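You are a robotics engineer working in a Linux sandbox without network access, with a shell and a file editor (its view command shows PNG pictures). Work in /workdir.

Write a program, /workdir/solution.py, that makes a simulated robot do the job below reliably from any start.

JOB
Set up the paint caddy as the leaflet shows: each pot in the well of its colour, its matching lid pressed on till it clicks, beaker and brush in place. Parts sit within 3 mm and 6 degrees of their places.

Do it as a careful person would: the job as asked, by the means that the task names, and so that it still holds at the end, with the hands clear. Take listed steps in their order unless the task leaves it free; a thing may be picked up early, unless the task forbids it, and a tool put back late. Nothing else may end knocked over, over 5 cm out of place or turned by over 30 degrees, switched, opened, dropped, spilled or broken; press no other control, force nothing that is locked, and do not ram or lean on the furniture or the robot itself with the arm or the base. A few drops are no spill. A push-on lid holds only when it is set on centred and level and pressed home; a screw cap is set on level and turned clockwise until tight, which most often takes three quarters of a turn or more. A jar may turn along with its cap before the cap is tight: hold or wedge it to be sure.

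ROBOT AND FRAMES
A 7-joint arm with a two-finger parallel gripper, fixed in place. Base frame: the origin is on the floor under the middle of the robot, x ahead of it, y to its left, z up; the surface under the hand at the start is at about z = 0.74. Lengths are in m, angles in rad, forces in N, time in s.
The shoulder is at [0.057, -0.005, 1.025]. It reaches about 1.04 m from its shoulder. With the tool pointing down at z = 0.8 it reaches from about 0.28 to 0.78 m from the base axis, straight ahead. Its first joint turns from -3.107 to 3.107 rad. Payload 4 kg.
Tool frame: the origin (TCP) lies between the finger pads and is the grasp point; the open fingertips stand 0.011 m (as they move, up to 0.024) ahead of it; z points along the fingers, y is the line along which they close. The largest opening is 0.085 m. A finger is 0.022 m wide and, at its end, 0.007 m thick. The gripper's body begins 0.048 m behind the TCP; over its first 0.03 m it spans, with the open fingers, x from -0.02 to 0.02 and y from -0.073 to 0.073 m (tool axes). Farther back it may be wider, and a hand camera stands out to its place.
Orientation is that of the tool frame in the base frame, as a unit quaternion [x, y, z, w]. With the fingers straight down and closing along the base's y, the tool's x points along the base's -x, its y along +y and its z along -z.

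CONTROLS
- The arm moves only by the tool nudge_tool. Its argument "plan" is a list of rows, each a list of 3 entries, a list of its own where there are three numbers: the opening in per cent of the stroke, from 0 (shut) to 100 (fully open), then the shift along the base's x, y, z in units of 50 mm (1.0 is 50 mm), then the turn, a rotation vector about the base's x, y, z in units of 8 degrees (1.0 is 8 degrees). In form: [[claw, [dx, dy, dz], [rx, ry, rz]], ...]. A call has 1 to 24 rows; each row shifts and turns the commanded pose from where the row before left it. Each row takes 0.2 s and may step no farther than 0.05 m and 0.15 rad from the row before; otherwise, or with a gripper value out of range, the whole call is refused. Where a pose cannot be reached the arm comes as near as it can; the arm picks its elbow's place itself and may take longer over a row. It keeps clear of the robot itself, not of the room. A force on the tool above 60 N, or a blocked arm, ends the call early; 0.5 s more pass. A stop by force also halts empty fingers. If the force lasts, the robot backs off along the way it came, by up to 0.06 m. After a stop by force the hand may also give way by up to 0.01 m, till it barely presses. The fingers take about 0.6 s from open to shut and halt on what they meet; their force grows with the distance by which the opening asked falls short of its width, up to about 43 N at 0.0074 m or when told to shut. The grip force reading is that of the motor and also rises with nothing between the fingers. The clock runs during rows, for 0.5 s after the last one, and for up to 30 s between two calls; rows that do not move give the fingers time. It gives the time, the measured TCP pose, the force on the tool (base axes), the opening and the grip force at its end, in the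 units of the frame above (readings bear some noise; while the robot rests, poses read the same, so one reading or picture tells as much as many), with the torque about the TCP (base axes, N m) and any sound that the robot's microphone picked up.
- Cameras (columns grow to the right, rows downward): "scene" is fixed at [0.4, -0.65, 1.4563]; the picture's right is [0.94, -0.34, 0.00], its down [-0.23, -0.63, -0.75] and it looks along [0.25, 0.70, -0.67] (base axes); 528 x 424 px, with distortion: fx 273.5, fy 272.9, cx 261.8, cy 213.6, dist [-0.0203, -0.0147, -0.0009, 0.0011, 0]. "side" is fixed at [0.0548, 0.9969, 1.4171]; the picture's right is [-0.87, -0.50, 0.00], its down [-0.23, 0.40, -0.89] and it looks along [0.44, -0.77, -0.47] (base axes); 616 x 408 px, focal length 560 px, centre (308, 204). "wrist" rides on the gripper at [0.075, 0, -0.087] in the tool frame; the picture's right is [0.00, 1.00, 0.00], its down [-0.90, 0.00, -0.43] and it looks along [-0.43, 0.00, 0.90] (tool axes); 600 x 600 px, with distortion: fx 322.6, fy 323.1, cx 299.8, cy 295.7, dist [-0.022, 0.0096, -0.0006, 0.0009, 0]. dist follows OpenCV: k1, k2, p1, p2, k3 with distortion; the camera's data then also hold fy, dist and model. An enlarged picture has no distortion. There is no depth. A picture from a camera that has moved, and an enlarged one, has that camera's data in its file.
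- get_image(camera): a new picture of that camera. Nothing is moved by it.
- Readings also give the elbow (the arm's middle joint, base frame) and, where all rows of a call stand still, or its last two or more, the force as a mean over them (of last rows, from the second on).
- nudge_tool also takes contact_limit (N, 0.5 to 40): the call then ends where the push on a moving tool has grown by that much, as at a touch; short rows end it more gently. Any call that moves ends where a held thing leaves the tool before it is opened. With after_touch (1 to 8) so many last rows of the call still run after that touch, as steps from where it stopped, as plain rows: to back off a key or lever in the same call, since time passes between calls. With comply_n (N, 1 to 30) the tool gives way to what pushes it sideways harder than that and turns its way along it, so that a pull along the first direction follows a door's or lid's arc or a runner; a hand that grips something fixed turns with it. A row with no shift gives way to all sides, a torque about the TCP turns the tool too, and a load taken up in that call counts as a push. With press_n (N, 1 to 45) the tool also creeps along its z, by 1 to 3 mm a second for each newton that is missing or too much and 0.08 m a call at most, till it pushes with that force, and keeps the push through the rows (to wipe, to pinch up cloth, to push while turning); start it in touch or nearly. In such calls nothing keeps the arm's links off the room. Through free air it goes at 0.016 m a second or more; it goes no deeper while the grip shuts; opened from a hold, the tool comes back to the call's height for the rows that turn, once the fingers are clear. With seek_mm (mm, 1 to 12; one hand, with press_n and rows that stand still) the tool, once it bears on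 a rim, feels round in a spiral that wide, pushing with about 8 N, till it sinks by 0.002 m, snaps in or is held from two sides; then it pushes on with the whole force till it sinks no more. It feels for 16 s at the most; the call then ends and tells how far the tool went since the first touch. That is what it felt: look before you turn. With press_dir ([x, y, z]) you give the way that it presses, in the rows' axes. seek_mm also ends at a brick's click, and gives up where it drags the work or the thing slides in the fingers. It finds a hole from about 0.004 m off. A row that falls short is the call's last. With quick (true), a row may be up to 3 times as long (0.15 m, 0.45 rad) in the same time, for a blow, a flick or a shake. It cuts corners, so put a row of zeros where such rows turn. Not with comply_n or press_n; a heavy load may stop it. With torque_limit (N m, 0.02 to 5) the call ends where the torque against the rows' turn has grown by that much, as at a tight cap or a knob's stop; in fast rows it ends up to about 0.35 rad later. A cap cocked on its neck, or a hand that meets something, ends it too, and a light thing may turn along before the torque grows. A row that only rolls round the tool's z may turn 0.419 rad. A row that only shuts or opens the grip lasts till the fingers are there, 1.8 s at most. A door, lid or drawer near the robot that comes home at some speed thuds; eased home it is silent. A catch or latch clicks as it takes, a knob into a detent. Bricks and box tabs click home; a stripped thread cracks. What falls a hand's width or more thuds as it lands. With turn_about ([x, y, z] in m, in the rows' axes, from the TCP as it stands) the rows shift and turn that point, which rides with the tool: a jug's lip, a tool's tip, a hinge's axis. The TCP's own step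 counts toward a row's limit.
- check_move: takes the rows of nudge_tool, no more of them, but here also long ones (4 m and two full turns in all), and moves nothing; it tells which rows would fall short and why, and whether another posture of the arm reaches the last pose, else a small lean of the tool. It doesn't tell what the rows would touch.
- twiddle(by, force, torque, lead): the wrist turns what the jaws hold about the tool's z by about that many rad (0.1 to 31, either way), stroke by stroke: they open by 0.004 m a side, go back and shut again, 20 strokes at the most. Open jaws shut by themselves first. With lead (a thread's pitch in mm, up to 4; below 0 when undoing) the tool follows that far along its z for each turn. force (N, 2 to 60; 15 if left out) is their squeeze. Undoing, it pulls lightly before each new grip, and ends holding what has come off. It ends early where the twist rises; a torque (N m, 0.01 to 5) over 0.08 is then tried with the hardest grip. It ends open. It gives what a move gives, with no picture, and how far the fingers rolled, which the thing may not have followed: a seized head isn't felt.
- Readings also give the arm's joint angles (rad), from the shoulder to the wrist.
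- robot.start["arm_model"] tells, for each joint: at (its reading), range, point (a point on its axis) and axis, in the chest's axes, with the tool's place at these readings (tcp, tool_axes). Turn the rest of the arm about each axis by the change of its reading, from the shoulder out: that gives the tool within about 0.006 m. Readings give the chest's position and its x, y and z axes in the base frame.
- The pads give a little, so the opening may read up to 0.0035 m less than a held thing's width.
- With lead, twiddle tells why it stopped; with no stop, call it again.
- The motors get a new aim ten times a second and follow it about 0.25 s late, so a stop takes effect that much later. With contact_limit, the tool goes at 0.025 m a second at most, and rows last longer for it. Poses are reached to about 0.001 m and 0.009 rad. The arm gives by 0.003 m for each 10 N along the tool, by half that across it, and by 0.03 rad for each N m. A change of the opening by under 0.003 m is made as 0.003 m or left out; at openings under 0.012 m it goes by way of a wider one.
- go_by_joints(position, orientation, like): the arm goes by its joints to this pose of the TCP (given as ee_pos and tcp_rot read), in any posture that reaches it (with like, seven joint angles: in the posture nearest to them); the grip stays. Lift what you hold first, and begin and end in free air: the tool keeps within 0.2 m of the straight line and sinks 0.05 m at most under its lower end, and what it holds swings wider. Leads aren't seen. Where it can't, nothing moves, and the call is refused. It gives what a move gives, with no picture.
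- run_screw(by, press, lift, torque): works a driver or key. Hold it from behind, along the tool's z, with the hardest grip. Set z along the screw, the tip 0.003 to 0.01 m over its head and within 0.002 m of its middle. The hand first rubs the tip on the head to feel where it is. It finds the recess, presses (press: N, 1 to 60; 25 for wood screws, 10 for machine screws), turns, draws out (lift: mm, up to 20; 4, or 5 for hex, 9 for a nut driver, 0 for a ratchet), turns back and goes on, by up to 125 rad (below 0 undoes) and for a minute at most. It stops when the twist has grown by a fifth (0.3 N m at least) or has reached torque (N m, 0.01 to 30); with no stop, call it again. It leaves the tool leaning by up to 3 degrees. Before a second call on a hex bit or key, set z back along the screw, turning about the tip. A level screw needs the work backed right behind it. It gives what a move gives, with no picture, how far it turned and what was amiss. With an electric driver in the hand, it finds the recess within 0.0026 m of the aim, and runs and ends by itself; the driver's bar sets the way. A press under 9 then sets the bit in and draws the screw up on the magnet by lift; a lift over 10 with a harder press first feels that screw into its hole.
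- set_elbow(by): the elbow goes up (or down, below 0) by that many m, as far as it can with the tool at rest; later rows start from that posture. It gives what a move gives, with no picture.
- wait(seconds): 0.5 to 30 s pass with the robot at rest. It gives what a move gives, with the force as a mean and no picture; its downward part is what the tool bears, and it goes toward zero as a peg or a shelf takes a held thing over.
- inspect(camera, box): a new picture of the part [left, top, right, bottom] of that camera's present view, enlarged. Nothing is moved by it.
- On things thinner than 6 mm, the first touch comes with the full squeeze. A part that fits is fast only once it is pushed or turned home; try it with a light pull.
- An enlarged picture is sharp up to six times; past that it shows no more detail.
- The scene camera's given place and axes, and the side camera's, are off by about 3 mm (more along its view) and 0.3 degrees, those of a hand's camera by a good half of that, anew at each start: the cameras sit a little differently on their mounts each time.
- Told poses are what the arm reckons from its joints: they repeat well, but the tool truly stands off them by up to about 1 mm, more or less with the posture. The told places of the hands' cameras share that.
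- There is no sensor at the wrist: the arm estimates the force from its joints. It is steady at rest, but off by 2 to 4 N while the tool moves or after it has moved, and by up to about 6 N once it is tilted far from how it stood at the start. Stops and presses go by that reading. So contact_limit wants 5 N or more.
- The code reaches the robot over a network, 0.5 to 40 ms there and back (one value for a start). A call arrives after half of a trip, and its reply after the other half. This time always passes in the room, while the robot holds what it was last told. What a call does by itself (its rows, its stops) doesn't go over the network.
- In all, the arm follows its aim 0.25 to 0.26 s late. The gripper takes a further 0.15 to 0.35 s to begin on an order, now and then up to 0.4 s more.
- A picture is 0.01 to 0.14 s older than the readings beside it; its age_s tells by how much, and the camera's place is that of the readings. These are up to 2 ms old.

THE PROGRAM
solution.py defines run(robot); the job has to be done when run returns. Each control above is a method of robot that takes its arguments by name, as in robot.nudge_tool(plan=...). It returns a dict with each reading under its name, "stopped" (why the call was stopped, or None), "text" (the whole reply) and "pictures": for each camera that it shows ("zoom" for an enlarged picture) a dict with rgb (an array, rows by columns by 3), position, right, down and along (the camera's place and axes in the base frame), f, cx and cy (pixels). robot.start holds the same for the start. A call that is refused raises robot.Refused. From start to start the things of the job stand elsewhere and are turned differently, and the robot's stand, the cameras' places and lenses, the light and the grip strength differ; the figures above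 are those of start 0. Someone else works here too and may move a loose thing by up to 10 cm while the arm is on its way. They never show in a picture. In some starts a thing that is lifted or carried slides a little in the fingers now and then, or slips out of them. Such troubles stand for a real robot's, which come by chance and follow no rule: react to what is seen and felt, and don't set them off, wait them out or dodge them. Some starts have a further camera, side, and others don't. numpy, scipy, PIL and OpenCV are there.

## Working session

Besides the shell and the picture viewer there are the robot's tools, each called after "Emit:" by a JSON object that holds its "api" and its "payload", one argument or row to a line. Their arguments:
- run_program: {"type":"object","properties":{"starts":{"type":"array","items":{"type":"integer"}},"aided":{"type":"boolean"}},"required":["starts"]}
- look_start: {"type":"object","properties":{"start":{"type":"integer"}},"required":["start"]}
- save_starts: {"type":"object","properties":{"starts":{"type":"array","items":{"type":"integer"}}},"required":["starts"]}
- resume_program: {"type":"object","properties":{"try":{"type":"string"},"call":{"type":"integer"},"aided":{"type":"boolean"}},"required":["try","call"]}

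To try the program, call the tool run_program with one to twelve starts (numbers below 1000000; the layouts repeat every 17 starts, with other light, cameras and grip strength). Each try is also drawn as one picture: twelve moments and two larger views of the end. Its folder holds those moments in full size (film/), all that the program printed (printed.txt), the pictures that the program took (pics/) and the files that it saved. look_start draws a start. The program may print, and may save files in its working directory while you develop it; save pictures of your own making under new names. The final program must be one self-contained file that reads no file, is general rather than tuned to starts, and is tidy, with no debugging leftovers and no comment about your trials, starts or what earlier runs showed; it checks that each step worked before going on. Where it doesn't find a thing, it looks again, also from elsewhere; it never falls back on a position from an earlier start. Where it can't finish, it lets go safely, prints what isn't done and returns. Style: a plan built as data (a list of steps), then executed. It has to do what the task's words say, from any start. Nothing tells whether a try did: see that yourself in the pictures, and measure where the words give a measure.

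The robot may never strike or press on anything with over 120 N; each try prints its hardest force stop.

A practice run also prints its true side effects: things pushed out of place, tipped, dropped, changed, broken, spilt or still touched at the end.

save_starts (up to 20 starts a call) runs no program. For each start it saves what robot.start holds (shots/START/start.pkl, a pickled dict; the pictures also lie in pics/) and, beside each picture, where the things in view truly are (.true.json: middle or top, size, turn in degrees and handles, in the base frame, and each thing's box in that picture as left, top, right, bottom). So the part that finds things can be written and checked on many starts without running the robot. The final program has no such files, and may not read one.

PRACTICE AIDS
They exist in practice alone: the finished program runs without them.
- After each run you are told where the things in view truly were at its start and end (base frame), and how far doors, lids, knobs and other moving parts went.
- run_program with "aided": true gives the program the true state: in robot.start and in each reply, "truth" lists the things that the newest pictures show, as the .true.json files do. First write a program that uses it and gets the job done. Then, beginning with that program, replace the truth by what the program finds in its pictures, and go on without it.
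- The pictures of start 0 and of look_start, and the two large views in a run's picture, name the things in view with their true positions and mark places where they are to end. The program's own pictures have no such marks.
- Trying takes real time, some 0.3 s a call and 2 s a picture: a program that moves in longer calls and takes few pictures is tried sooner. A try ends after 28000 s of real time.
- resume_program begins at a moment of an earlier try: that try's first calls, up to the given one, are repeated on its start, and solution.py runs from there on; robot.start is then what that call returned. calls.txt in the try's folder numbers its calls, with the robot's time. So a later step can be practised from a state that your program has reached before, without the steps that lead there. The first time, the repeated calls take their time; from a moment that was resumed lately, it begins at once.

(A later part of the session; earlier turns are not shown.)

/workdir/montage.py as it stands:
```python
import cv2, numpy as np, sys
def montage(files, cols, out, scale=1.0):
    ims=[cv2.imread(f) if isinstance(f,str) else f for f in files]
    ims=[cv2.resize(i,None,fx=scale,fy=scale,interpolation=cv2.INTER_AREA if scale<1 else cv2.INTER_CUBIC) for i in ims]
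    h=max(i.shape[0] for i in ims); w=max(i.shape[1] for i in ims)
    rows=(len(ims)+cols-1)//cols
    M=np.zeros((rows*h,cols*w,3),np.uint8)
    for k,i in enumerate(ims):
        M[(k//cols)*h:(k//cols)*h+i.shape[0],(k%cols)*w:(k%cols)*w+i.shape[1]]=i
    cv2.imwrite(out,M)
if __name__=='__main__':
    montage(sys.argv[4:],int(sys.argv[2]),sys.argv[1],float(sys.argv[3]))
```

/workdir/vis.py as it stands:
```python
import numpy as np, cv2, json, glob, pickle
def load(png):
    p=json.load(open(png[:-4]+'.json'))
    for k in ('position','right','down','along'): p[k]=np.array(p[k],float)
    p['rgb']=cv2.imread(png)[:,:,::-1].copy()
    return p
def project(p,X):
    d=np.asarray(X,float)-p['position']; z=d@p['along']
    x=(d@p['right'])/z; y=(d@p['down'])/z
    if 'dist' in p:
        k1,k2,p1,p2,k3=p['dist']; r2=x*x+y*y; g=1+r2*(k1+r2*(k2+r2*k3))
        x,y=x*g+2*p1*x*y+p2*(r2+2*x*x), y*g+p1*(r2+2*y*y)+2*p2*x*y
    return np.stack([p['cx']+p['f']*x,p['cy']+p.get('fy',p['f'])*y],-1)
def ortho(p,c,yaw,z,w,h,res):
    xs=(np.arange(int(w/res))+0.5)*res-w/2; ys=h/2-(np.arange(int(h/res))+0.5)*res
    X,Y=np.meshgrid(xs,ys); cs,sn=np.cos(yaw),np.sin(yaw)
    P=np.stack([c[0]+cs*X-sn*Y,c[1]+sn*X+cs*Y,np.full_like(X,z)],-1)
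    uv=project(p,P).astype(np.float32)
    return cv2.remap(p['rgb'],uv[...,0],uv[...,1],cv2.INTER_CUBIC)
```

```bash
cd /workdir && cat parts/c_arm.py parts/d_scene.py
```

```text
# --------------------------------------------------------------------------
# The arm
# --------------------------------------------------------------------------

SHOULDER = np.array([0.057, -0.005, 1.025])
UPPER_ARM, FOREARM, WRIST = 0.4208, 0.3143, 0.3095
DOWNWARD = np.diag([1.0, -1.0, -1.0])
MOST_TWIST = 2.7


class Setback(Exception):
    """Something went wrong that another attempt may mend."""


@dataclass(frozen=True)
class Pose(Axes):
    """A tool pose, with the camera's side of the hand facing along yaw.

    The fingers point down, swung toward that side by pitch and sideways by roll.
    """
    position: np.ndarray
    yaw: float
    pitch: float = 0.0
    roll: float = 0.0

    @staticmethod
    def of(reading):
        rotation = Rotation.from_quat(reading["tcp_rot"]) * Rotation.from_matrix(DOWNWARD)
        yaw, roll, dip = rotation.as_euler("ZXY")
        return Pose(np.array(reading["ee_pos"], float), yaw, -dip, roll)

    @staticmethod
    def of_polar(radius, bearing, height, twist, pitch, roll=0.0):
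        position = SHOULDER + radius * level(bearing) + (height - SHOULDER[2]) * UP
        return Pose(position, bearing + twist, pitch, roll)

    @cached_property
    def rotation(self):
        return Rotation.from_euler("ZXY", [self.yaw, self.roll, -self.pitch]).as_matrix() @ DOWNWARD

    @property
    def bearing(self):
        return heading(self.position - SHOULDER)

    @property
    def twist(self):
        return wrap(self.yaw - self.bearing)

    @property
    def polar(self):
        radius = norm((self.position - SHOULDER)[:2])
        return np.array([radius, self.bearing, self.position[2], self.twist, self.pitch, self.roll])

    @property
    def reach(self):
        """What the arm has to spare here, as a length; below 0 out of reach."""
        wrist = self.world(-WRIST * UP) - SHOULDER
        span = norm(wrist)
        corner = np.arccos(np.clip((FOREARM**2 + span**2 - UPPER_ARM**2) / (2 * FOREARM * span), -1, 1))
        rise = np.arcsin(wrist[2] / span) - corner
        forearm = np.cos(rise) * level(heading(wrist)) + np.sin(rise) * UP
        bend = angle_between(forearm, self.rotation[:, 2])
        twist = abs(wrap(self.yaw - heading(wrist)))
        return min(0.725 - span, span - 0.255, 0.2 * (1.98 - bend), 0.1 * (MOST_TWIST - twist))

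    def shifted(self, shift):
        return replace(self, position=self.position + shift)

    def raised(self, height):
        return self.shifted(height * UP)

    def back(self, distance):
        return self.shifted(-distance * self.rotation[:, 2])

    def at_height(self, height):
        return self.raised(height - self.position[2])

    def step_to(self, other):
        return other.position - self.position, Rotation.from_matrix(other.rotation @ self.rotation.T).as_rotvec()


def swing(start, stop, shares, inset=0.0):
    """Poses on the way round the shoulder, drawn in by inset at the middle."""
    first, last = start.polar, stop.polar
    return [Pose.of_polar(*(first + share * (last - first) - inset * np.sin(np.pi * share) * np.eye(6)[0]))
            for share in shares]


class Arm:
    """Moves the tool from its measured pose, and looks through the hand camera."""

    def __init__(self, robot):
        self.robot = robot
        self.claw = 100.0
        self.mount_error = np.zeros(6)
        self.clicked = False
        self.note(robot.start)

    def note(self, reading):
        self.pose = Pose.of(reading)
        self.width = reading["gripper_width"]
        self.push = reading["contact_force"][2]
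        self.clicked |= any(word in str(reading.get("heard")) for word in ("snap", "click"))

    def send(self, steps, **limits):
        """Run (shift, turn) steps. Returns why the arm stopped early, or None."""
        rows = [[self.claw, (shift / 0.05).tolist(), (np.degrees(spin) / 8).tolist()] for shift, spin in steps]
        for first in range(0, len(rows), 24):
            reading = self.robot.nudge_tool(plan=rows[first:first + 24], **limits)
            self.note(reading)
            if reading["stopped"]:
                return reading["stopped"]
        return None

    def move(self, *stops, inset=0.0):
        """Go smoothly through free air, easing in and out of each stop."""
        poses = [self.pose]
        for stop in stops:
            trial = swing(poses[-1], stop, np.linspace(0, 1, 9), inset)
            rows = 8 * max(max(norm(shift) / 0.03, norm(spin) / 0.093)
                           for shift, spin in map(Pose.step_to, trial, trial[1:]))
            shares = np.linspace(0, 1, int(rows) + 2)[1:]
            poses += swing(poses[-1], stop, shares**2 * (3 - 2 * shares), inset)
        why = self.send(map(Pose.step_to, poses, poses[1:]))
        if why:
            raise Setback(f"the arm was {why}")

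    def feel(self, stop, limit=8.0, pace=0.004):
        """Go slowly in a straight line. Returns True if a touch ended the move."""
        shift, spin = self.pose.step_to(stop)
        count = int(max(norm(shift) / pace, norm(spin) / 0.03)) + 1
        return self.send([(shift / count, spin / count)] * count, contact_limit=limit) is not None

    def grip(self, opening):
        self.claw = float(np.clip(100 * opening / STROKE, 0, 100))
        self.wait()

    def wait(self, rows=1):
        self.send([(np.zeros(3), np.zeros(3))] * rows)

    def unwind(self, pose):
        """Go to a pose by the joints, into the plain posture with the elbow up."""
        self.note(self.robot.go_by_joints(
            position=pose.position.tolist(), orientation=Rotation.from_matrix(pose.rotation).as_quat().tolist(),
            like=[float(pose.bearing), 0.3, 0.0, 1.6, 0.0, 1.0, 0.0]))

    def look(self):
        """A picture from the hand camera, with nothing masked."""
        picture = self.robot.get_image(camera="wrist")["pictures"]["wrist"]
        return View(picture, self.pose).corrected(self.mount_error)

    def past_hand(self, view):
        return view.without([self.pose.world(block) for block in finger_blocks(self.width) + [PALM]], 0.0015)


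# --------------------------------------------------------------------------
# What is known of the table, and poses that fit in with it
# --------------------------------------------------------------------------

HOVER = 0.085
SPARE = 0.014
WHOLE_TABLE = (-0.2, -0.95), (1.0, 0.95)


class Scene:
    """The caddy, the leaflet, and the parts: loose ones in base axes, placed ones in the caddy's."""

    def __init__(self):
        self.caddy = None
        self.sheet = None
        self.loose = {}
        self.placed = {}

    def things(self, but=""):
        placed = {name: self.caddy.carried(thing) for name, thing in self.placed.items()}
        return [thing for name, thing in {**self.loose, **placed}.items() if name != but]

    def caddy_distance(self, points):
        local = self.caddy.local(points)
        boxes = [((0, 0), CADDY_HALF, CADDY_TOP)] + [(place, (0.004, 0.011), CRADLE_TOP) for place in CRADLES]
        return np.min([gap(*(np.abs(local[:, :2] - place) - half).T, local[:, 2] - top)
                       for place, half, top in boxes], 0)

    def sheet_distance(self, points):
        if self.sheet is None:
            return np.ones(len(points))
        back, side, height = (self.sheet.local(points) - TABLE * UP).T
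        face = (height * SHEET_LEAN - back * SHEET_HEIGHT) / np.hypot(SHEET_LEAN, SHEET_HEIGHT)
        return gap(face, back - STAND_DEPTH, np.abs(side) - SHEET_WIDTH / 2, height - SHEET_HEIGHT) - 0.012

    def clearances(self, points, but=""):
        """The least distance of the points from each obstacle."""
        middle = points.mean(0)
        near = [thing for thing in self.things(but) if norm((thing.centre - middle)[:2]) < 0.25]
        solids = [self.caddy_distance, self.sheet_distance] + [thing.distance for thing in near]
        return np.array([distance(points).min() for distance in solids] + [points[:, 2].min() - TABLE])

    def carry_height(self):
        """A height at which anything passes over all that stands on the table."""
        tops = [thing.centre[2] + thing.half_height for thing in self.things()]
        return max([TABLE + SHAPES["beaker"].length] + tops) + 0.016

    def caddy_blocks(self):
        body = corners(*np.outer(CADDY_HALF, (-1, 1)), (TABLE, CADDY_TOP))
        return [self.caddy.world(body)] + [self.caddy.carried(thing).hull() for thing in self.placed.values()]

    def update(self, views, plan, parts):
        """Note where the views show any of these parts on the table. Returns the names seen."""
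        seen = set()
        hidden = self.caddy_blocks()
        for kind in ("beaker", "pot", "brush", "lid"):
            views, hidden = [view.without(hidden) for view in views], []
            wanted = [part for part in parts if part.kind == kind]
            found = [thing for thing in (find_things(views, plan, kind) if wanted else [])
                     if self.sheet_distance(thing.centre[None])[0] > -0.005]
            if not found:
                continue
            merits = np.array([[merit(thing, part.paint) for thing in found] for part in wanted])
            for row, column in zip(*linear_sum_assignment(np.maximum(merits, FAIR), maximize=True)):
                thing = replace(found[column], paint=wanted[row].paint)
                if merits[row, column] > FAIR and self.believable(thing, views):
                    self.loose[thing.name] = thing
                    seen.add(thing.name)
                    hidden.append(thing.hull())
        return seen

    def believable(self, thing, views):
        """A part counts as moved only if the sighting is clear or its old place is in view."""
        old = self.loose.get(thing.name)
        return old is None or merit(thing, thing.paint) > 0.6 or bool(views_of(views, old))


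def grip_pose(thing, yaw, pitch, roll=0.0):
    """The pose that has a part between the pads, with the fingertips just clear of what is under it."""
    shape, lean = thing.shape, abs(np.sin(pitch))
    grip = max(shape.radius - 0.010, 0.002) if thing.lying else shape.grip
    on_edge = np.array([-0.008 * np.sin(pitch), 0, fingertip(2 * shape.radius)])
    edge_height = (thing.bottom + grip + (PAD_HALF - abs(on_edge[0])) * lean
                   + (shape.radius + 0.011) * abs(np.sin(roll)))
    in_hand = on_edge + Pose(thing.centre, yaw, pitch).rotation.T @ UP * (thing.centre[2] - edge_height)
    pose = Pose(thing.centre, yaw, pitch, roll)
    return pose.shifted(-pose.rotation @ in_hand)


def seat_pose(held, goal, yaw):
    """The pose that puts a held part, given in tool axes, at its goal.

    The yaw counts only for a part that is to stand; a lying one sets its own.
    """
    forward, _, down = held.axis
    if goal.lying:
        pitch = np.arctan(down / forward)
        yaw = heading(goal.axis) - heading(Pose(goal.centre, 0.0, pitch).rotation @ held.axis)
    else:
        side = np.sign(goal.axis[2])
        pitch = np.arctan2(side * forward, -side * down)
    pose = Pose(goal.centre, yaw, pitch)
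    return pose.shifted(-pose.rotation @ held.centre)


def strain(scene, pose, thing):
    """How awkward it is to take or leave a part in this pose; infinite if it can't be done."""
    way = [pose, pose.back(0.03), pose.back(HOVER), pose.raised(0.03), pose.raised(HOVER + 0.015)]
    reach = min(station.reach for station in way)
    if reach < 0:
        return np.inf
    hand = hand_points(round(2 * thing.shape.radius + SPARE, 3))
    room = scene.clearances(np.vstack([station.world(hand) for station in way]), thing.name)
    if room.min() < 0.0005:
        return np.inf
    return (12 * np.sum(np.maximum(0, 1 - room / 0.016)**2) + 4 * max(0, 1 - reach / 0.05)**2
            + 0.3 * pose.twist**2 + 3 * pose.pitch**2 + 4 * abs(pose.pitch) + 20 * abs(pose.roll))


def least_strain(scene, poses, thing):
    return min(((strain(scene, pose, thing), pose) for pose in poses), key=lambda pair: pair[0])


def free_yaws(point):
    return heading(point - SHOULDER) + np.radians(np.arange(-135, 136, 15))


def best_seat(scene, held, goal):
    yaws = [0.0] if goal.lying else free_yaws(goal.centre)
    return least_strain(scene, [seat_pose(held, goal, yaw) for yaw in yaws], goal)


def grip_choices(scene, thing):
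    """Yield (strain, pose) of the best grip for each way the part can sit in the hand."""
    pitches = np.radians([0, 7, 14, -7, 21, -14, 28, 35, -25])
    for pitch in pitches:
        if not thing.lying:
            yield least_strain(scene, [grip_pose(thing, yaw, pitch) for yaw in free_yaws(thing.centre)], thing)
            continue
        for end in (heading(thing.axis), heading(-thing.axis)):
            options = []
            for skew in (0.0, -0.2, 0.2, -0.4, 0.4):
                rolls = (0.0,) if skew else (0.0, -0.08, 0.08, -0.16, 0.16)
                cost, pose = least_strain(scene, [grip_pose(thing, end + skew, pitch, r) for r in rolls], thing)
                options.append((cost + 15 * abs(skew), pose))
            yield min(options, key=lambda pair: pair[0])


def gripped(pose, thing):
    """A part in tool axes, once the closing pads have centred and squared it."""
    held = pose.relative(thing)
    return replace(held, centre=held.centre * [1, 0, 1], axis=unit(held.axis * [1, 0, 1]))


def best_grip(scene, thing, goal):
    """The easiest grip; one from which the goal is in reach, if there is any."""
    best, choice = np.inf, None
    for cost, pose in grip_choices(scene, thing):
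        if cost < best:
            cost += min(best_seat(scene, gripped(pose, thing), goal)[0], 1000)
        if cost < best:
            best, choice = cost, pose
    if choice is None:
        raise Setback(f"there is no way to grip the {thing.name}")
    return choice


def viewpoint(scene, target, distance, twist=0.0, pitch=0.15):
    """A pose in reach from which the camera has the target in sight, above the fingers."""
    pose = Pose(target, heading(target - SHOULDER) + twist, pitch)
    pose = pose.shifted(-pose.rotation @ (CAMERA + distance * np.array([-0.2, 0, 0.98])))
    easy = Pose.of_polar(0.48, *pose.polar[1:])
    for option in swing(pose, easy, np.linspace(0, 1, 21)):
        if option.reach > 0.01 and scene.sheet_distance(option.world(hand_points(STROKE))).min() > 0.02:
            return option
    return easy
```

```bash
cd /workdir && cat parts/e_job.py parts/z_dev.py
```

```text
# --------------------------------------------------------------------------
# The job
# --------------------------------------------------------------------------

@dataclass
class Step:
    """Put one part at its goal, given in the caddy's axes; needs names a part that must be in place."""
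    goal: Thing
    needs: str = ""

    @property
    def name(self):
        return self.goal.name


def make_plan(paints):
    """The leaflet's order: pots, then lids, each back row first; then beaker and brush."""
    def standing(kind, place, floor, paint=""):
        return Thing(kind, np.array([*place, floor + SHAPES[kind].length / 2]), paint=paint)

    wells = list(zip(WELLS, paints))
    return ([Step(standing("pot", well, CADDY_TOP - WELL_DEPTH, paint)) for well, paint in wells]
            + [Step(standing("lid", well, LID_SEAT, paint), f"{paint} pot") for well, paint in wells]
            + [Step(standing("beaker", RECESS, CADDY_TOP - RECESS_DEPTH)),
               Step(Thing("brush", np.array([*np.mean(CRADLES, 0), BRUSH_REST]), X))])


class Job:
    """Carries out steps with the arm, and keeps the scene up to date."""

    def __init__(self, robot):
        self.arm = Arm(robot)
        self.scene = Scene()
        self.plan = []
        self.held = None
        self.vacant = []
        self.last_seen = None

    # Getting about ---------------------------------------------------------

    def travel(self, target):
        """Go to a pose: up, across above everything and round the leaflet, then down."""
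        arm, scene = self.arm, self.scene
        load = hand_points(STROKE) if self.held is None else np.vstack([hand_points(STROKE), self.held.hull()])

        def lifted(pose):
            return pose.raised(max(0.0, scene.carry_height() - pose.world(load)[:, 2].min()))

        def room(inset):
            poses = swing(start, stop, np.linspace(0.1, 0.9, 9), inset)
            return min(0.03, *(min(scene.sheet_distance(p.world(load)).min(), 3 * p.reach) for p in poses))

        start, stop = lifted(arm.pose), lifted(target)
        if start.position[2] > arm.pose.position[2] + 0.004:
            arm.move(start)
        arm.move(stop, inset=max((0.0, 0.04, 0.08, -0.04, 0.13, 0.2), key=room))
        if stop.position[2] > target.position[2] + 0.001:
            arm.move(target)

    def look(self):
        """A picture with the hand, and what it holds, masked."""
        view = self.arm.past_hand(self.arm.look())
        return view if self.held is None else view.without([self.arm.pose.world(self.held.hull())])

    def look_at(self, target, distance, twist=0.0):
        pitch = 0.15 if self.held is None else self.arm.pose.pitch
        self.travel(viewpoint(self.scene, target, distance, twist, pitch))
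        return self.look()

    # Finding things --------------------------------------------------------

    def fan(self, again):
        """Pictures of the whole table, from other places for each value of again."""
        radius, height, pitch = ((0.52, 1.13, 0.36), (0.44, 1.08, 0.2), (0.60, 1.13, 0.5))[again % 3]
        bearings = np.radians(np.arange(-75, 76, 30) if again == 0 else np.arange(-100, 101, 25))
        views = []
        for bearing in bearings[::-1] if self.arm.pose.bearing > 0 else bearings:
            pose = Pose.of_polar(radius, bearing, height, 0.0, pitch if self.held is None else self.arm.pose.pitch)
            if self.scene.caddy is not None:
                self.travel(pose)
            elif views:
                self.arm.move(pose)
            else:
                self.arm.unwind(pose)
            views.append(self.look())
        return views

    def survey(self):
        """Find the caddy, the leaflet and the parts, and build the plan."""
        scene = self.scene
        self.arm.grip(STROKE)
        for again in range(3):
            views = self.fan(again)
            scene.sheet = find_sheet(views) or scene.sheet
            caddy = find_caddy(views, Plan(*WHOLE_TABLE))
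            if caddy is not None and caddy.score > 0.3:
                scene.caddy = caddy
                paints = self.calibrate()
                if paints:
                    self.plan = make_plan(paints)
                    scene.update([view.corrected(self.arm.mount_error) for view in views],
                                 Plan(*WHOLE_TABLE), self.wanted())
                    self.vacant = [thing.centre for thing in scene.loose.values()]
                    return
        raise Setback("the caddy can't be found")

    def calibrate(self):
        """Learn how the camera sits from three views of the caddy. Returns the wells' paints, or None."""
        scene, views, caddies = self.scene, [], []
        for twist in (-1.3, 0.0, 1.3):
            views.append(self.look_at(scene.caddy.world(CADDY_TOP * UP), 0.25, twist))
            if not self.track_caddy(views[-1]):
                return None
            caddies.append(scene.caddy)
        error, discord = fit_mount(views, caddies)
        if discord > 2:
            return None
        self.arm.mount_error = self.arm.mount_error + error
        views = [view.corrected(error) for view in views]
        scene.caddy = fit_caddy(views, scene.caddy)
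        return read_rings(views, scene.caddy)

    def track_caddy(self, view):
        """Measure the caddy anew. Returns False if the picture doesn't show it."""
        scene = self.scene
        caddy = fit_caddy([view.without(scene.caddy_blocks()[1:])], scene.caddy)
        if caddy.score < 0.55:
            found = find_caddy([view], Plan.around(scene.caddy.position, 0.3))
            if found is not None:
                hidden = [found.carried(thing).hull() for thing in scene.placed.values()]
                caddy = fit_caddy([view.without(hidden)], found)
        if caddy.score >= 0.55:
            scene.caddy = caddy
        return caddy.score >= 0.55

    def seek_caddy(self):
        for twist in (0.0, 1.0, -1.0):
            if self.track_caddy(self.look_at(self.scene.caddy.world(CADDY_TOP * UP), 0.33, twist)):
                return
        raise Setback("the caddy is out of sight")

    def wanted(self):
        """The parts that are neither in place nor in the hand."""
        return [step.goal for step in self.plan
                if step.name not in self.scene.placed and (self.held is None or step.name != self.held.name)]

    def sight(self, thing):
        """Look at a part and its neighbours from here. Returns the part, or None if it has gone."""
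        scene, view = self.scene, self.look()
        seen = examine([view], thing)
        if merit(seen, thing.paint) > FAIR:
            scene.loose[thing.name] = seen
            others = [part for part in self.wanted() if part.name != thing.name]
            scene.update([view.without([seen.hull()])], Plan.around(thing.centre, 0.13), others)
        else:
            del scene.loose[thing.name]
            scene.update([view], Plan.around(thing.centre, 0.18), self.wanted())
        return scene.loose.get(thing.name)

    def search(self, name, last_seen):
        """Look for a part round where it was, then all over the table."""
        scene = self.scene
        if last_seen is not None:
            for twist in (0.0, 1.2, -1.2):
                scene.update([self.look_at(last_seen, 0.3, twist)], Plan.around(last_seen, 0.3), self.wanted())
                if name in scene.loose:
                    return
        for again in (1, 2):
            scene.update(self.fan(again), Plan(*WHOLE_TABLE), self.wanted())
            if name in scene.loose:
                return
        raise Setback(f"the {name} can't be found")

    # Picking ---------------------------------------------------------------

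    def approach(self, step):
        """Bring the open fingers just over a part. Returns the part and the pose that grips it."""
        arm, scene = self.arm, self.scene
        for _ in range(5):
            if step.name not in scene.loose:
                self.search(step.name, self.last_seen)
            thing = scene.loose[step.name]
            self.last_seen = thing.centre
            grip = best_grip(scene, thing, scene.caddy.carried(step.goal))
            planned = strain(scene, grip, thing)
            arm.claw = 100 * (2 * thing.shape.radius + SPARE) / STROKE
            self.travel(grip.back(HOVER))
            for looks in range(4):
                seen = self.sight(thing)
                if seen is None or norm(seen.centre - thing.centre) > 0.012:
                    break
                steady = looks > 0 and norm(seen.centre - thing.centre) < 0.003
                swivel = wrap(heading(seen.axis) - heading(thing.axis)) if thing.lying else 0.0
                thing, grip = seen, grip_pose(seen, grip.yaw + swivel, grip.pitch, grip.roll)
                if abs(swivel) > 0.2 or strain(scene, grip, thing) > planned + 4:
                    break
                if steady:
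                    return thing, grip
                arm.move(grip.back(2 * thing.half_height - thing.shape.grip + 0.014))
        raise Setback(f"the {step.name} isn't where it was seen")

    def pick(self, step):
        arm = self.arm
        thing, grip = self.approach(step)
        if arm.feel(grip, pace=0.005) and arm.pose.position[2] > grip.position[2] + 0.003:
            arm.move(grip.back(HOVER))
            raise Setback(f"the fingers met something over the {step.name}")
        arm.grip(0.0)
        if abs(arm.width - 2 * thing.shape.radius) > 0.004:
            self.let_go(thing)
            raise Setback(f"the fingers missed the {step.name}")
        del self.scene.loose[step.name]
        self.held = gripped(arm.pose, thing)

    def let_go(self, thing):
        """Open round a part and draw back to where the camera sees it."""
        self.held = None
        self.arm.grip(2 * thing.shape.radius + SPARE - 0.003)
        self.arm.move(self.arm.pose.back(HOVER))

    # Placing ---------------------------------------------------------------

    def measure_held(self, view):
        """See how the part sits in the fingers now, since it may have slid."""
        pose, held = self.arm.pose, self.held
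        view = view.without([pose.world(PALM)])
        x, y, z = pose.rotation.T
        firm = sliding(x, size=0.001) + sliding(y, z, size=0.0003) + turning(y, size=0.005)
        free = sliding(x, z, size=0.003) + sliding(y, size=0.0003) + turning(y, size=0.04)
        seen = fit_thing([view], pose.carried(held), firm, (0.0015, 0.001, 0.0007, 0.0007))
        if seen.score < 0.72:
            guesses = [replace(held, centre=held.centre + [dx, 0, dz], axis=turn(Y * dip) @ held.axis)
                       for dx in (-0.004, 0, 0.004) for dz in (-0.004, 0, 0.004, 0.008) for dip in (-0.15, 0, 0.15)]
            slid = max((fit_thing([view], pose.carried(guess), free, (0.002, 0.001, 0.0007, 0.0007))
                        for guess in guesses), key=lambda fit: fit.score)
            if slid.score > seen.score + 0.13:
                seen = slid
        if seen.score < 0.35:
            raise Setback(f"the {held.name} doesn't show in the fingers")
        self.held = pose.relative(seen)

    def line_up(self, step):
        """Bring the held part just over its place. Returns the pose that seats it."""
        arm, scene = self.arm, self.scene
        goal = step.goal
        if step.needs:
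            goal = replace(goal, centre=np.array([*scene.placed[step.needs].centre[:2], goal.centre[2]]))
        seat = None
        for _ in range(8):
            if seat is None:
                cost, seat = best_seat(scene, self.held, scene.caddy.carried(goal))
                if np.isinf(cost):
                    return None
                self.travel(seat.raised(max(0.04, scene.carry_height() - goal.bottom)))
            view = arm.look()
            self.measure_held(view)
            if not self.track_caddy(arm.past_hand(view).without([arm.pose.world(self.held.hull())])):
                self.seek_caddy()
                seat = None
                continue
            old, seat = seat, seat_pose(self.held, scene.caddy.carried(goal), seat.yaw)
            ready = seat.raised(goal.shape.entry + 0.007)
            if norm(seat.position - old.position) > 0.02:
                seat = None
            elif norm(ready.position - arm.pose.position) < 0.0035:
                return seat
            elif norm((ready.position - arm.pose.position)[:2]) > 0.004:
                arm.move(ready.at_height(max(ready.position[2], arm.pose.position[2])), ready)
            else:
                arm.move(ready)
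        raise Setback(f"the {step.name} can't be lined up")

    def lower(self, seat, entry):
        """Lower a part into its place, mending the aim on the way. Returns how far short it stopped."""
        arm, touches = self.arm, 0
        for height in (entry + 0.004, entry + 0.001, entry - 0.005, -0.002, -0.002):
            stop = seat.raised(height).shifted((arm.pose.position - seat.position) * [0.45, 0.45, 0])
            touches += arm.feel(stop, limit=7.0, pace=0.002 if height > 0 else 0.003)
            short = arm.pose.position[2] - seat.position[2]
            if arm.clicked or touches == 2 or short < (0.004 if touches else 0.001):
                break
        return short

    def press(self, most):
        """Push straight down in short steps till a lid clicks, then ease off. Returns whether it did."""
        arm = self.arm
        aim, rest = arm.pose, arm.push
        arm.clicked = False
        while not arm.clicked and arm.push - rest < most and aim.position[2] - arm.pose.position[2] < 0.005:
            shift, spin = arm.pose.step_to(aim)
            if arm.send([(0.7 * shift * [1, 1, 0] - 0.003 * UP, 0.7 * spin)]):
                break
        for _ in range(4):
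            if arm.push - rest > 3:
                shift, spin = arm.pose.step_to(aim)
                arm.send([((shift * [1, 1, 0] + (arm.push - rest) / 1800 * UP) / 2, spin / 2)] * 2)
        return arm.clicked

    def press_with_fingertips(self, lid):
        """Press a lid that sits on its pot with the shut fingers. Returns whether it clicked."""
        arm = self.arm
        top = lid.centre + lid.half_height * UP
        poses = [Pose(top, yaw, pitch).back(fingertip(0.0)) for pitch in (0.0, 0.15, -0.15, 0.3)
                 for yaw in free_yaws(top)]
        pose = least_strain(self.scene, poses, lid)[1]
        arm.grip(0.0)
        self.travel(pose.raised(0.015))
        arm.clicked = False
        arm.feel(pose.raised(-0.003), limit=6.0, pace=0.002)
        clicked = arm.clicked or self.press(32.0)
        arm.move(pose.back(HOVER))
        arm.grip(STROKE)
        return clicked

    def put_aside(self, goal=None):
        """Set the held part down where some part stood, so that it can be gripped anew."""
        scene, held = self.scene, self.held
        options = []
        for spot in self.vacant:
            axes = level(np.radians(np.arange(0, 360, 30))) if held.kind == "brush" else [UP]
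            for axis in axes:
                place = replace(held, centre=spot, axis=axis)
                place = replace(place, centre=spot + (TABLE - place.bottom) * UP)
                if scene.clearances(np.vstack([place.hull(), spot]), held.name)[:-1].min() > 0.02:
                    cost, seat = best_seat(scene, held, place)
                    if goal is not None and goal.lying:
                        twists = [abs(wrap(heading(t.axis) - heading(t.centre - SHOULDER))) for t in (place, goal)]
                        cost += 3 * abs(twists[0] - twists[1])
                    options.append((cost + 10 * abs(seat.polar[0] - 0.5), seat, place))
        cost, seat, place = min(options, key=lambda option: option[0], default=(np.inf, None, None))
        if np.isinf(cost):
            raise Setback(f"there is no room to set the {held.name} down")
        self.travel(seat.raised(scene.carry_height() - TABLE))
        self.arm.feel(seat.raised(-0.01), limit=7.0)
        scene.loose[held.name] = place
        self.let_go(held)

    def place(self, step):
        arm, scene = self.arm, self.scene
        seat = self.line_up(step)
        if seat is None:
            self.put_aside(scene.caddy.carried(step.goal))
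            raise Setback(f"the {step.name} needs another grip")
        arm.clicked = False
        if self.lower(seat, step.goal.shape.entry) > 0.005 and not arm.clicked:
            arm.move(seat.raised(step.goal.shape.entry + 0.02))
            raise Setback(f"the {step.name} caught on an edge")
        fast = step.goal.kind != "lid" or arm.clicked or self.press(26.0)
        self.let_go(step.goal)
        scene.loose[step.name] = scene.caddy.carried(step.goal)
        if not self.check(step, self.look()):
            raise Setback(f"the {step.name} isn't seen in its place")
        if not fast and not self.press_with_fingertips(scene.caddy.carried(scene.placed[step.name])):
            raise Setback(f"the {step.name} didn't click")

    def check(self, step, view):
        """See whether a part is in its place, and file it as placed if so."""
        scene = self.scene
        goal = scene.caddy.carried(step.goal)
        self.track_caddy(view.without([goal.hull()]))
        goal = scene.caddy.carried(step.goal)
        seen = examine([view], goal, (0.003, 0.002, 0.001))
        good = (merit(seen, goal.paint) > 0.3 and norm(seen.centre - goal.centre) < 0.0025
                and angle_between(seen.axis, goal.axis) < np.radians(4))
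        if good:
            scene.loose.pop(step.name, None)
            scene.placed[step.name] = scene.caddy.relative(seen)
        return good

    # Steps -----------------------------------------------------------------

    def carry_out(self, step):
        """Do one step, with fresh attempts after setbacks."""
        self.last_seen = None
        for _ in range(5):
            try:
                if self.held is None:
                    self.pick(step)
                self.place(step)
                return
            except (Setback, self.arm.robot.Refused) as setback:
                print(f"Setback: {setback}")
                self.recover()
        if self.held is not None:
            self.put_aside()

    def recover(self):
        if self.held is not None and self.arm.width < 2 * self.held.shape.radius - 0.005:
            self.held = None
            self.last_seen = np.array([*self.arm.pose.position[:2], TABLE])
            self.arm.grip(STROKE)
            self.arm.wait(5)


def run(robot):
    job = Job(robot)
    job.survey()
    for step in job.plan:
        if not step.needs or step.needs in job.scene.placed:
            job.carry_out(step)
    job.travel(job.arm.pose.at_height(1.0))
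    undone = [step.name for step in job.plan if step.name not in job.scene.placed]
    print("Not done: " + ", ".join(undone) if undone else "The caddy is set up.")


# ---- dev logging ----
import time as _time, json as _json, traceback as _tb
np.set_printoptions(precision=1, suppress=True, linewidth=200)
_LOG = []
_S = {'n': 0, 't': 0.0, 'truth': {}}
def _log(*a):
    with open('log.txt', 'a') as f:
        f.write(f"[{_S['n']:3d} {_S['t']:6.1f}] " + ' '.join(str(x) for x in a) + '\n')
class _Proxy:
    def __init__(s, r):
        s._r = r; s.start = r.start; s.Refused = r.Refused
    def __getattr__(s, name):
        f = getattr(s._r, name)
        def call(**kw):
            _S['n'] += 1
            try:
                r = f(**kw)
            except s._r.Refused as e:
                _log('REFUSED', name, e); raise
            for t in r.get('truth') or []:
                _S['truth'][t['name']] = t
            if 'ee_pos' in r:
                _S['t'] = r.get('time', 0)
                _log(' ', name[:5], len(kw.get('plan', [])), 'G' if 'contact_limit' in kw else '', 'p', 1000 * np.array(r['ee_pos']), 'F', np.array(r['contact_force']),
                     f"w {1000*r['gripper_width']:.1f} g {r['gripper_force']:.0f}", 'q', np.array(r['joint angles']), r.get('heard') or '', ('STOP ' + r['stopped'][:110]) if r['stopped'] else '')
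            return r
        return call
def _wrap(owner, name, after=None, before=None):
    f = owner[name] if isinstance(owner, dict) else getattr(owner, name)
    def g(*a, **k):
        if before: before(*a, **k)
        r = f(*a, **k)
        if after: after(r, *a, **k)
        return r
    if isinstance(owner, dict): owner[name] = g
    else: setattr(owner, name, g)
def _th(t):
    return 'None' if t is None else f"{t.name} c {1000*t.centre} ax {np.degrees(t.axis)} sc {t.score:.2f}" + ('' if t.colour is None else f" merit {merit(t, t.paint):.2f}")
def _po(p):
    return 'None' if p is None else f"{1000*p.position} tw {np.degrees(p.twist):.0f} pi {np.degrees(p.pitch):.1f} ro {np.degrees(p.roll):.1f} reach {1000*p.reach:.0f}"
def _cad(c):
    return f"{1000*c.position} yaw {np.degrees(c.yaw):.2f} sc {c.score:.2f}"
import pickle as _pickle
def _dump(r, arm):
    j = _S.get('job')
    with open('looks.pkl', 'ab') as f:
        d = lambda t: None if t is None else dict(vars(t))
        fr = lambda c: None if c is None else (c.x, c.y, c.yaw, c.lift)
        _pickle.dump(dict(n=_S['n'], eye=r.eye, axes=r.axes, pose=(arm.pose.position, arm.pose.yaw, arm.pose.pitch, arm.pose.roll), width=arm.width, step=_S.get('step'),
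            caller=[f.name for f in _tb.extract_stack() if f.name in ('sight', 'line_up', 'place', 'pick', 'search', 'survey', 'review')],
            held=d(j.held), caddy=fr(j.scene.caddy), sheet=fr(j.scene.sheet), loose={k: d(t) for k, t in j.scene.loose.items()}, placed={k: d(t) for k, t in j.scene.placed.items()}), f)
_wrap(Arm, 'look', after=_dump)
_wrap(Job, 'survey', before=lambda j: _S.update(job=j))
_wrap(Job, 'carry_out', before=lambda j, s: _S.update(step=s.name))
_wrap(Job, 'carry_out', before=lambda j, s: _log('=== STEP', s.name))
_wrap(Job, 'sight', after=lambda r, j, t: _log('sight', _th(r)))
_wrap(Job, 'measure_held', after=lambda r, j, v: _log('held ', _th(j.held)), before=lambda j, v: _log('held0', _th(j.held)))
_wrap(Job, 'track_caddy', after=lambda r, j, v: _log('caddy', r, _cad(j.scene.caddy)))
_wrap(Job, 'line_up', after=lambda r, j, s: _log('seat', _po(r)))
_wrap(Job, 'approach', after=lambda r, j, s: _log('grip', _po(r[1])))
_wrap(Job, 'lower', after=lambda r, *a: _log('lower short', round(1000 * r, 1)))
_wrap(Job, 'press', after=lambda r, *a: _log('press', r))
_wrap(Job, 'check', after=lambda r, j, s, *a: _log('check', r, s.name, (1000 * (j.scene.placed[s.name].centre - s.goal.centre), round(float(j.scene.placed[s.name].score), 2)) if s.name in j.scene.placed else ''))
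_wrap(Job, 'survey', after=lambda r, j: _log('survey', 1000 * j.arm.mount_error, 'sheet', j.scene.sheet, '\n   ' + '\n   '.join(_th(t) for t in j.scene.loose.values())))
_wrap(Job, 'search', before=lambda j, *a: _log('SEARCH', *a))
_wrap(Job, 'put_aside', before=lambda j, *a: _log('ASIDE'))
_wrap(globals(), 'fit_mount', after=lambda r, *a: _log('mount', 1000 * r[0], round(r[1], 2)))
_wrap(globals(), 'best_grip', after=lambda r, sc, t, g: _log('best_grip', _po(r), 'strain', round(float(strain(sc, r, t)), 1)))
_wrap(globals(), 'best_seat', after=lambda r, *a: None)
_print = print
def print(*a):
    _log('PRINT', *a); _print(*[str(x)[:140] for x in a])
_run = run
def run(robot):
    t0 = _time.time()
    try:
        _run(_Proxy(robot))
    except Exception:
        _log(_tb.format_exc()); _print(_tb.format_exc()[-600:])
    _print(f"calls {_S['n']} robot time {_S['t']:.0f} real {_time.time()-t0:.0f}")
```

```bash
cd /workdir && cat t6.py replay.py ed.py && ls runs | head -80 && ls runs/010_start8 && ls runs/010_start8/pics | wc -l
```

```text
from replay import *
G=pickle.load(open('gains.pkl','rb')); ims=[]
for run,p,c in (('runs/010_start8','beetroot',np.array([0.737,0.053,0.759])),('runs/010_start11','turmeric',np.array([0.725,0.023,0.759]))):
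    R=list(replay(run,lambda d:d['caller'][-1:]==['search']).values())[:3]
    vs=[masked(r).balanced(G[run]) for r in R]; t0=time.time()
    F=sorted(find_fallen(vs,Plan.around(R[0].pose.position,0.3),Thing('pot',np.zeros(3),paint=p)),key=lambda t:-merit(t,p))
    print(time.time()-t0)
    for t in F[:8]: print((1000*(t.centre-c)).round(1),t.axis.round(2),round(merit(t,p),2))
    ims+=[crop(v,F[:1],c,0.04,300) for v in vs]
montage(ims,3,'v/a.png')
from dev import *
import re, pickle
vec=lambda s:np.array([float(x) for x in s.split()])
class Rec: pass
def old_replay(run):
    log=open(run+'/log.txt').read()
    ns=[int(l.split()[0]) for l in open(run+'/calls.txt') if 'get_image' in l]
    out={}
    for n,f in zip(ns,sorted(glob.glob(run+'/pics/*_wrist.png'))[1:]):
        r=Rec(); r.n=n; r.file=f; p=load(f); R=turn(np.array([0.4,-0.9,-3.3])/1000)@camera_pose(p)[1]@CAMERA_AXES.T
        r.pose=Pose.of({'ee_pos':vec(re.findall(r'\[ *%d [^\n]* p \[(.*?)\]'%(n-1),log)[0])/1000,'tcp_rot':Rotation.from_matrix(R).as_quat()}); r.view=View(p,r.pose)
        r.width=float(re.findall(r'\[ *%d [^\n]* w ([0-9.]+)'%(n-1),log)[0])/1000
        r.held=r.seen=None
        for m in re.finditer(r'\[ *%d +[0-9.]+\] (held0|sight) (?:(\w+) )?(pot|lid|beaker|brush) c \[(.*?)\] ax \[(.*?)\]'%n,log):
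            t=Thing(m.group(3),vec(m.group(4))/1000,unit(vec(m.group(5))),m.group(2) or '')
            setattr(r,'held' if m.group(1)=='held0' else 'seen',t)
        out[n]=r
    return out
def replay(run,want=lambda d:True):
    f=open(run+'/looks.pkl','rb'); out={}
    for png in sorted(glob.glob(run+'/pics/*_wrist.png'),key=lambda f:int(os.path.basename(f).split('_')[0]))[1:]:
        try: d=pickle.load(f)
        except EOFError: break
        if not want(d): continue
        r=Rec(); r.__dict__.update(d); r.file=png; r.view=told_view(load(png)); r.view.eye,r.view.axes=d['eye'],d['axes']; r.pose=Pose(*d['pose'])
        T=lambda t:None if t is None else Thing(**t)
        r.held=T(d['held']); r.scene=Scene(); r.scene.caddy=d['caddy'] and Frame(*d['caddy']); r.scene.sheet=d['sheet'] and Frame(*d['sheet'])
        r.scene.loose={k:T(t) for k,t in d['loose'].items()}; r.scene.placed={k:T(t) for k,t in d['placed'].items()}
        out[r.n]=r
    return out
def masked(r): return r.view.without([r.pose.world(b) for b in finger_blocks(r.width)+[PALM]],0.0015)
def crop(v,things,centre,half=0.032,size=300):
    h=int(half*v.pixels_per_metre(centre)); u=v.project(centre).astype(int); k=max(1,int(np.ceil(size/(2*h))))
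    im=show(v,[thing_outline(t,v.eye) for t in things],k); im=cv2.copyMakeBorder(im,h*k,h*k,h*k,h*k,0)
    return cv2.resize(im[u[1]*k:(u[1]+2*h)*k,u[0]*k:(u[0]+2*h)*k],(size,size),interpolation=cv2.INTER_AREA)
def sub(path, a, b):
    path='/workdir/parts/'+path
    s=open(path).read(); assert s.count(a)==1,(path,a,s.count(a)); open(path,'w').write(s.replace(a,b))
def between(path, a, z, b):
    """replace from the start of a up to (not incl.) z"""
    path='/workdir/parts/'+path
    s=open(path).read(); assert s.count(a)==1,(path,a,s.count(a)); i=s.index(a); j=len(s) if z is None else s.index(z,i+1); open(path,'w').write(s[:i]+b+s[j:])
A,B,C,D,E='a_model.py','b_vision.py','c_arm.py','d_scene.py','e_job.py'
002_start5
003_start13
004_start2
005_start13
006_start13
007_start0
007_start1
007_start10
007_start11
007_start2
007_start3
007_start4
007_start5
007_start6
007_start7
007_start8
007_start9
008_start0
009_start1
009_start2
009_start3
009_start4
010_start10
010_start11
010_start12
010_start13
010_start14
010_start15
010_start16
010_start5
010_start6
010_start7
010_start8
010_start9
011_start5
012_start5
calls.txt
film
film.png
log.txt
looks.pkl
pics
printed.txt
solution.py
316
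```

View /workdir/v/a.png

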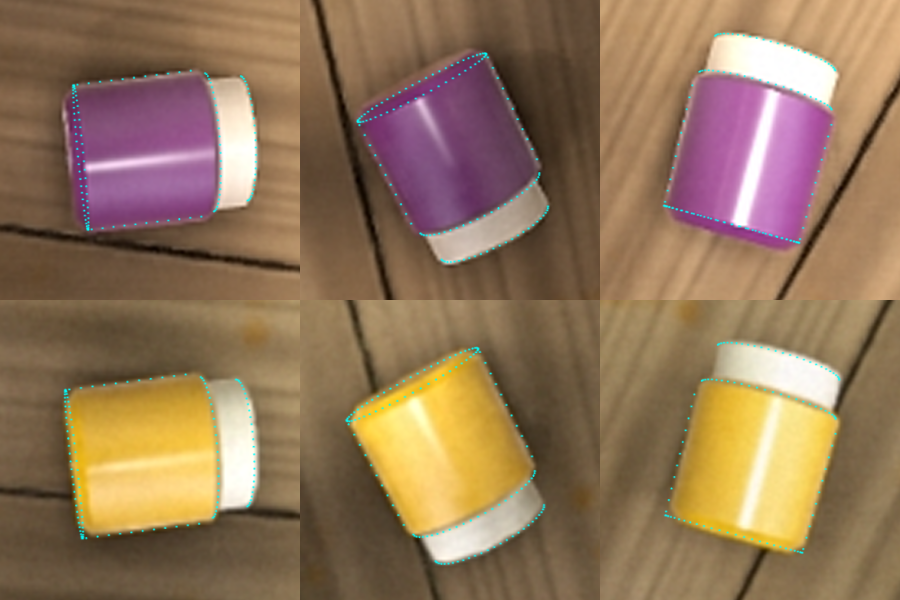

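View /workdir/start0/pics/000_scene.png

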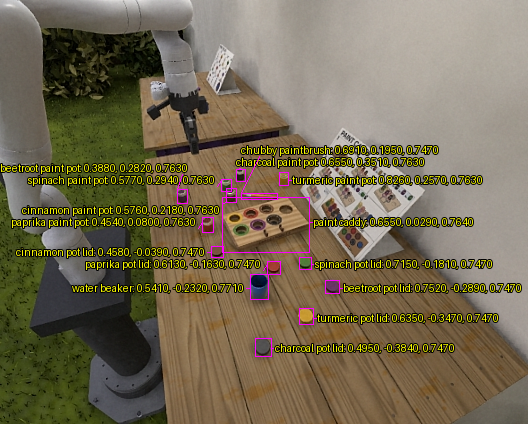

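```bash
cd /workdir && for d in runs/008* runs/009* runs/010*; do echo "== $d"; grep -n "PRINT" $d/log.txt | head -6 | cut -c1-150; done; cat dev.py summ.py lg.sh
```

```text
== runs/008_start0
485:[321  377.8] PRINT The caddy is set up.
== runs/009_start1
490:[330  405.0] PRINT The caddy is set up.
== runs/009_start2
140:[ 90  132.1] PRINT Setback: the spinach pot caught on an edge
365:[240  301.6] PRINT Setback: the arm was stopped in row 6: the held thing left the tool; the commanded pose is now the measured one
491:[325  401.4] PRINT The caddy is set up.
== runs/009_start3
465:[306  368.2] PRINT The caddy is set up.
== runs/009_start4
42:[ 28   55.2] PRINT Setback: the arm was stopped in row 6: the held thing left the tool; the commanded pose is now the measured one
486:[324  387.9] PRINT The caddy is set up.
== runs/010_start10
460:[303  367.4] PRINT The caddy is set up.
== runs/010_start11
41:[ 27   54.1] PRINT Setback: the arm was stopped in row 3: the held thing left the tool; the commanded pose is now the measured one
68:[ 73  124.0] PRINT Setback: the turmeric pot can't be found
94:[118  204.1] PRINT Setback: the turmeric pot can't be found
120:[163  287.0] PRINT Setback: the turmeric pot can't be found
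146:[208  367.2] PRINT Setback: the turmeric pot can't be found
514:[450  664.9] PRINT Not done: turmeric pot, turmeric lid
== runs/010_start12
455:[298  371.3] PRINT The caddy is set up.
== runs/010_start13
337:[254  326.1] PRINT Setback: the cinnamon lid isn't seen in its place
366:[273  351.9] PRINT Setback: the cinnamon lid caught on an edge
381:[281  358.7] PRINT Setback: the cinnamon lid caught on an edge
396:[289  365.2] PRINT Setback: the cinnamon lid caught on an edge
411:[297  372.1] PRINT Setback: the cinnamon lid caught on an edge
450:[334  444.8] PRINT Setback: the spinach lid isn't where it was seen
== runs/010_start14
459:[302  368.4] PRINT The caddy is set up.
== runs/010_start15
451:[301  357.4] PRINT Setback: the fingers missed the brush
464:[311  367.2] PRINT Setback: the fingers missed the brush
496:[337  394.9] PRINT Setback: the brush isn't where it was seen
532:[367  432.7] PRINT Setback: the brush isn't where it was seen
568:[397  470.9] PRINT Setback: the brush isn't where it was seen
571:[399  474.3] PRINT Not done: brush
== runs/010_start16
314:[213  264.5] PRINT Setback: the cinnamon lid isn't where it was seen
355:[248  300.6] PRINT Setback: the cinnamon lid isn't where it was seen
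549:[379  441.7] PRINT Setback: the brush caught on an edge
575:[395  454.6] PRINT The caddy is set up.
== runs/010_start5
488:[328  411.0] PRINT The caddy is set up.
== runs/010_start6
464:[307  363.6] PRINT The caddy is set up.
== runs/010_start7
475:[316  387.0] PRINT The caddy is set up.
== runs/010_start8
153:[ 99  133.8] PRINT Setback: the arm was stopped in row 3: the held thing left the tool; the commanded pose is now the measured one
180:[145  205.2] PRINT Setback: the beetroot pot can't be found
206:[190  287.4] PRINT Setback: the beetroot pot can't be found
232:[235  368.7] PRINT Setback: the beetroot pot can't be found
258:[280  448.9] PRINT Setback: the beetroot pot can't be found
513:[449  646.4] PRINT Not done: beetroot pot, beetroot lid
== runs/010_start9
458:[301  376.3] PRINT The caddy is set up.
import glob, json, os, time, sys
src=''.join(open(f).read() for f in sorted(glob.glob('/workdir/parts/[a-y]*.py')))
open('/workdir/sol_dev.py','w').write(src)
from sol_dev import *
from vis import load
from montage import montage
np.set_printoptions(precision=4,suppress=True,linewidth=170)
_al=np.array([-0.43,0,0.9028]); MOUNT=np.column_stack([Y,np.cross(_al,Y),_al])
def camera_pose(picture):
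    u, _, vt = np.linalg.svd(np.column_stack([picture[k] for k in ("right", "down", "along")]))
    return np.array(picture["position"], float), u @ vt
def told_view(p):
    v=View(p,Pose(np.zeros(3),0.0)); v.eye,v.axes=camera_pose(p); return v
def wview(f,opening=0.085):
    v=told_view(load(f)); R=v.axes@MOUNT.T; p=v.eye-R@CAMERA; v.tool=(p,R)
    return v.without([b@R.T+p for b in finger_blocks(opening)+[PALM]],0.0015)
def show(v,outs=(),k=1):
    im=v.picture['rgb'][:,:,::-1].astype(np.float32); im[v.clear<0.5]=im[v.clear<0.5]*0.7+(60,0,0); im=im.clip(0,255).astype(np.uint8)
    im=cv2.resize(im,None,fx=k,fy=k,interpolation=cv2.INTER_CUBIC)
    for o in outs:
        for u,w in (v.project(o.points)+0.5)*k-0.5: cv2.circle(im,(int(u*16),int(w*16)),10,(255,255,0),-1,cv2.LINE_AA,4)
    return im
def survey_set(run):
    fs=sorted(glob.glob(run+'/pics/*_wrist.png'))[1:]
    return [wview(f) for f in fs],json.load(open(run+'/truth.json'))
import re,sys,numpy as np
vec=lambda s:np.array([float(x) for x in s.split()])
for run in sys.argv[1:]:
    L=open(run+'/log.txt').read().split('\n'); print('##',run)
    S={k:[] for k in ('sight','held','caddy','check','short','F','mv')}; step=''; h0=None; ev=[]; Q=[]
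    for l in L:
        n=l[1:4].strip()
        if m:=re.search(r'STEP (.*)',l): step=m.group(1)
        elif m:=re.search(r'sight .*merit (\S+)',l): S['sight'].append((float(m.group(1)),n))
        elif m:=re.search(r'\] (held0|held ) .*c \[(.*?)\] ax \[(.*?)\] sc (\S+)',l):
            h=(vec(m.group(2)),vec(m.group(3)))
            if m.group(1)=='held0': h0=h
            else:
                S['held'].append((float(m.group(4)),n)); d=h[0]-h0[0]; a=np.linalg.norm(h[1]-h0[1])
                if np.linalg.norm(d)>1.5 or a>2: ev.append(f'{n} {step} slid {np.round(d,1)} {a:.0f}deg sc {m.group(4)}')
        elif m:=re.search(r'caddy (\w+) .*sc (\S+)',l):
            S['caddy'].append((float(m.group(2)),n))
            if m.group(1)!='True': ev.append(f'{n} caddy lost')
        elif m:=re.search(r'check (\w+) .*',l):
            k=re.search(r'array\(\[(.*?)\]\), (\S+)\)',l)
            if m.group(1)=='True': S['check'].append((float(k.group(2)),n)); S['mv'].append((-round(np.linalg.norm(vec(k.group(1).replace(',',' '))),1),n))
            else: ev.append(f'{n} {step} check failed')
        elif m:=re.search(r'lower short (\S+)',l): S['short'].append(m.group(1))
        elif m:=re.search(r' F \[(.*?)\].* q \[(.*?)\]',l):
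            S['F'].append((-round(np.linalg.norm(vec(m.group(1)))),n)); Q.append(vec(m.group(2)))
            if 'STOP' in l and 'changed by as much' not in l: ev.append(f'{n} {step} '+l[l.index('STOP'):][:60])
            if re.search(r'\] (thud|crack|\w*knock)',l[l.index(' q '):]): ev.append(f'{n} {step} heard '+l[l.index(' q '):].split(']')[1][:20])
        elif re.search('PRINT|SEARCH|ASIDE|REFUSED|press False|sight None|Traceback',l): ev.append(f'{n} {step}: '+l[13:90])
    print('  lows:',{k:sorted(S[k])[:2] for k in ('sight','held','caddy','check','mv','F')}.__repr__().replace("'",'').replace('np.float64',''))
    Q=np.array(Q[2:]); print('  short',' '.join(S['short']),'| q',Q.min(0),Q.max(0))
    for e in ev: print('   ',e)
#!/bin/bash
# lg.sh RUN from to
awk -v a=$2 -v b=$3 '{n=substr($0,2,3)+0; if (substr($0,1,1)=="[" && n>=a && n<=b) print}' runs/$1/log.txt | sed -e 's/ q \[[^]]*\]//' -e 's/^\[ *\([0-9]*\) *[0-9.]*\]/\1/' -e 's/STOP stopped in row [0-9]*: the force on the tool changed.*/TOUCH/' | tr -s ' ' | cut -c1-130
```

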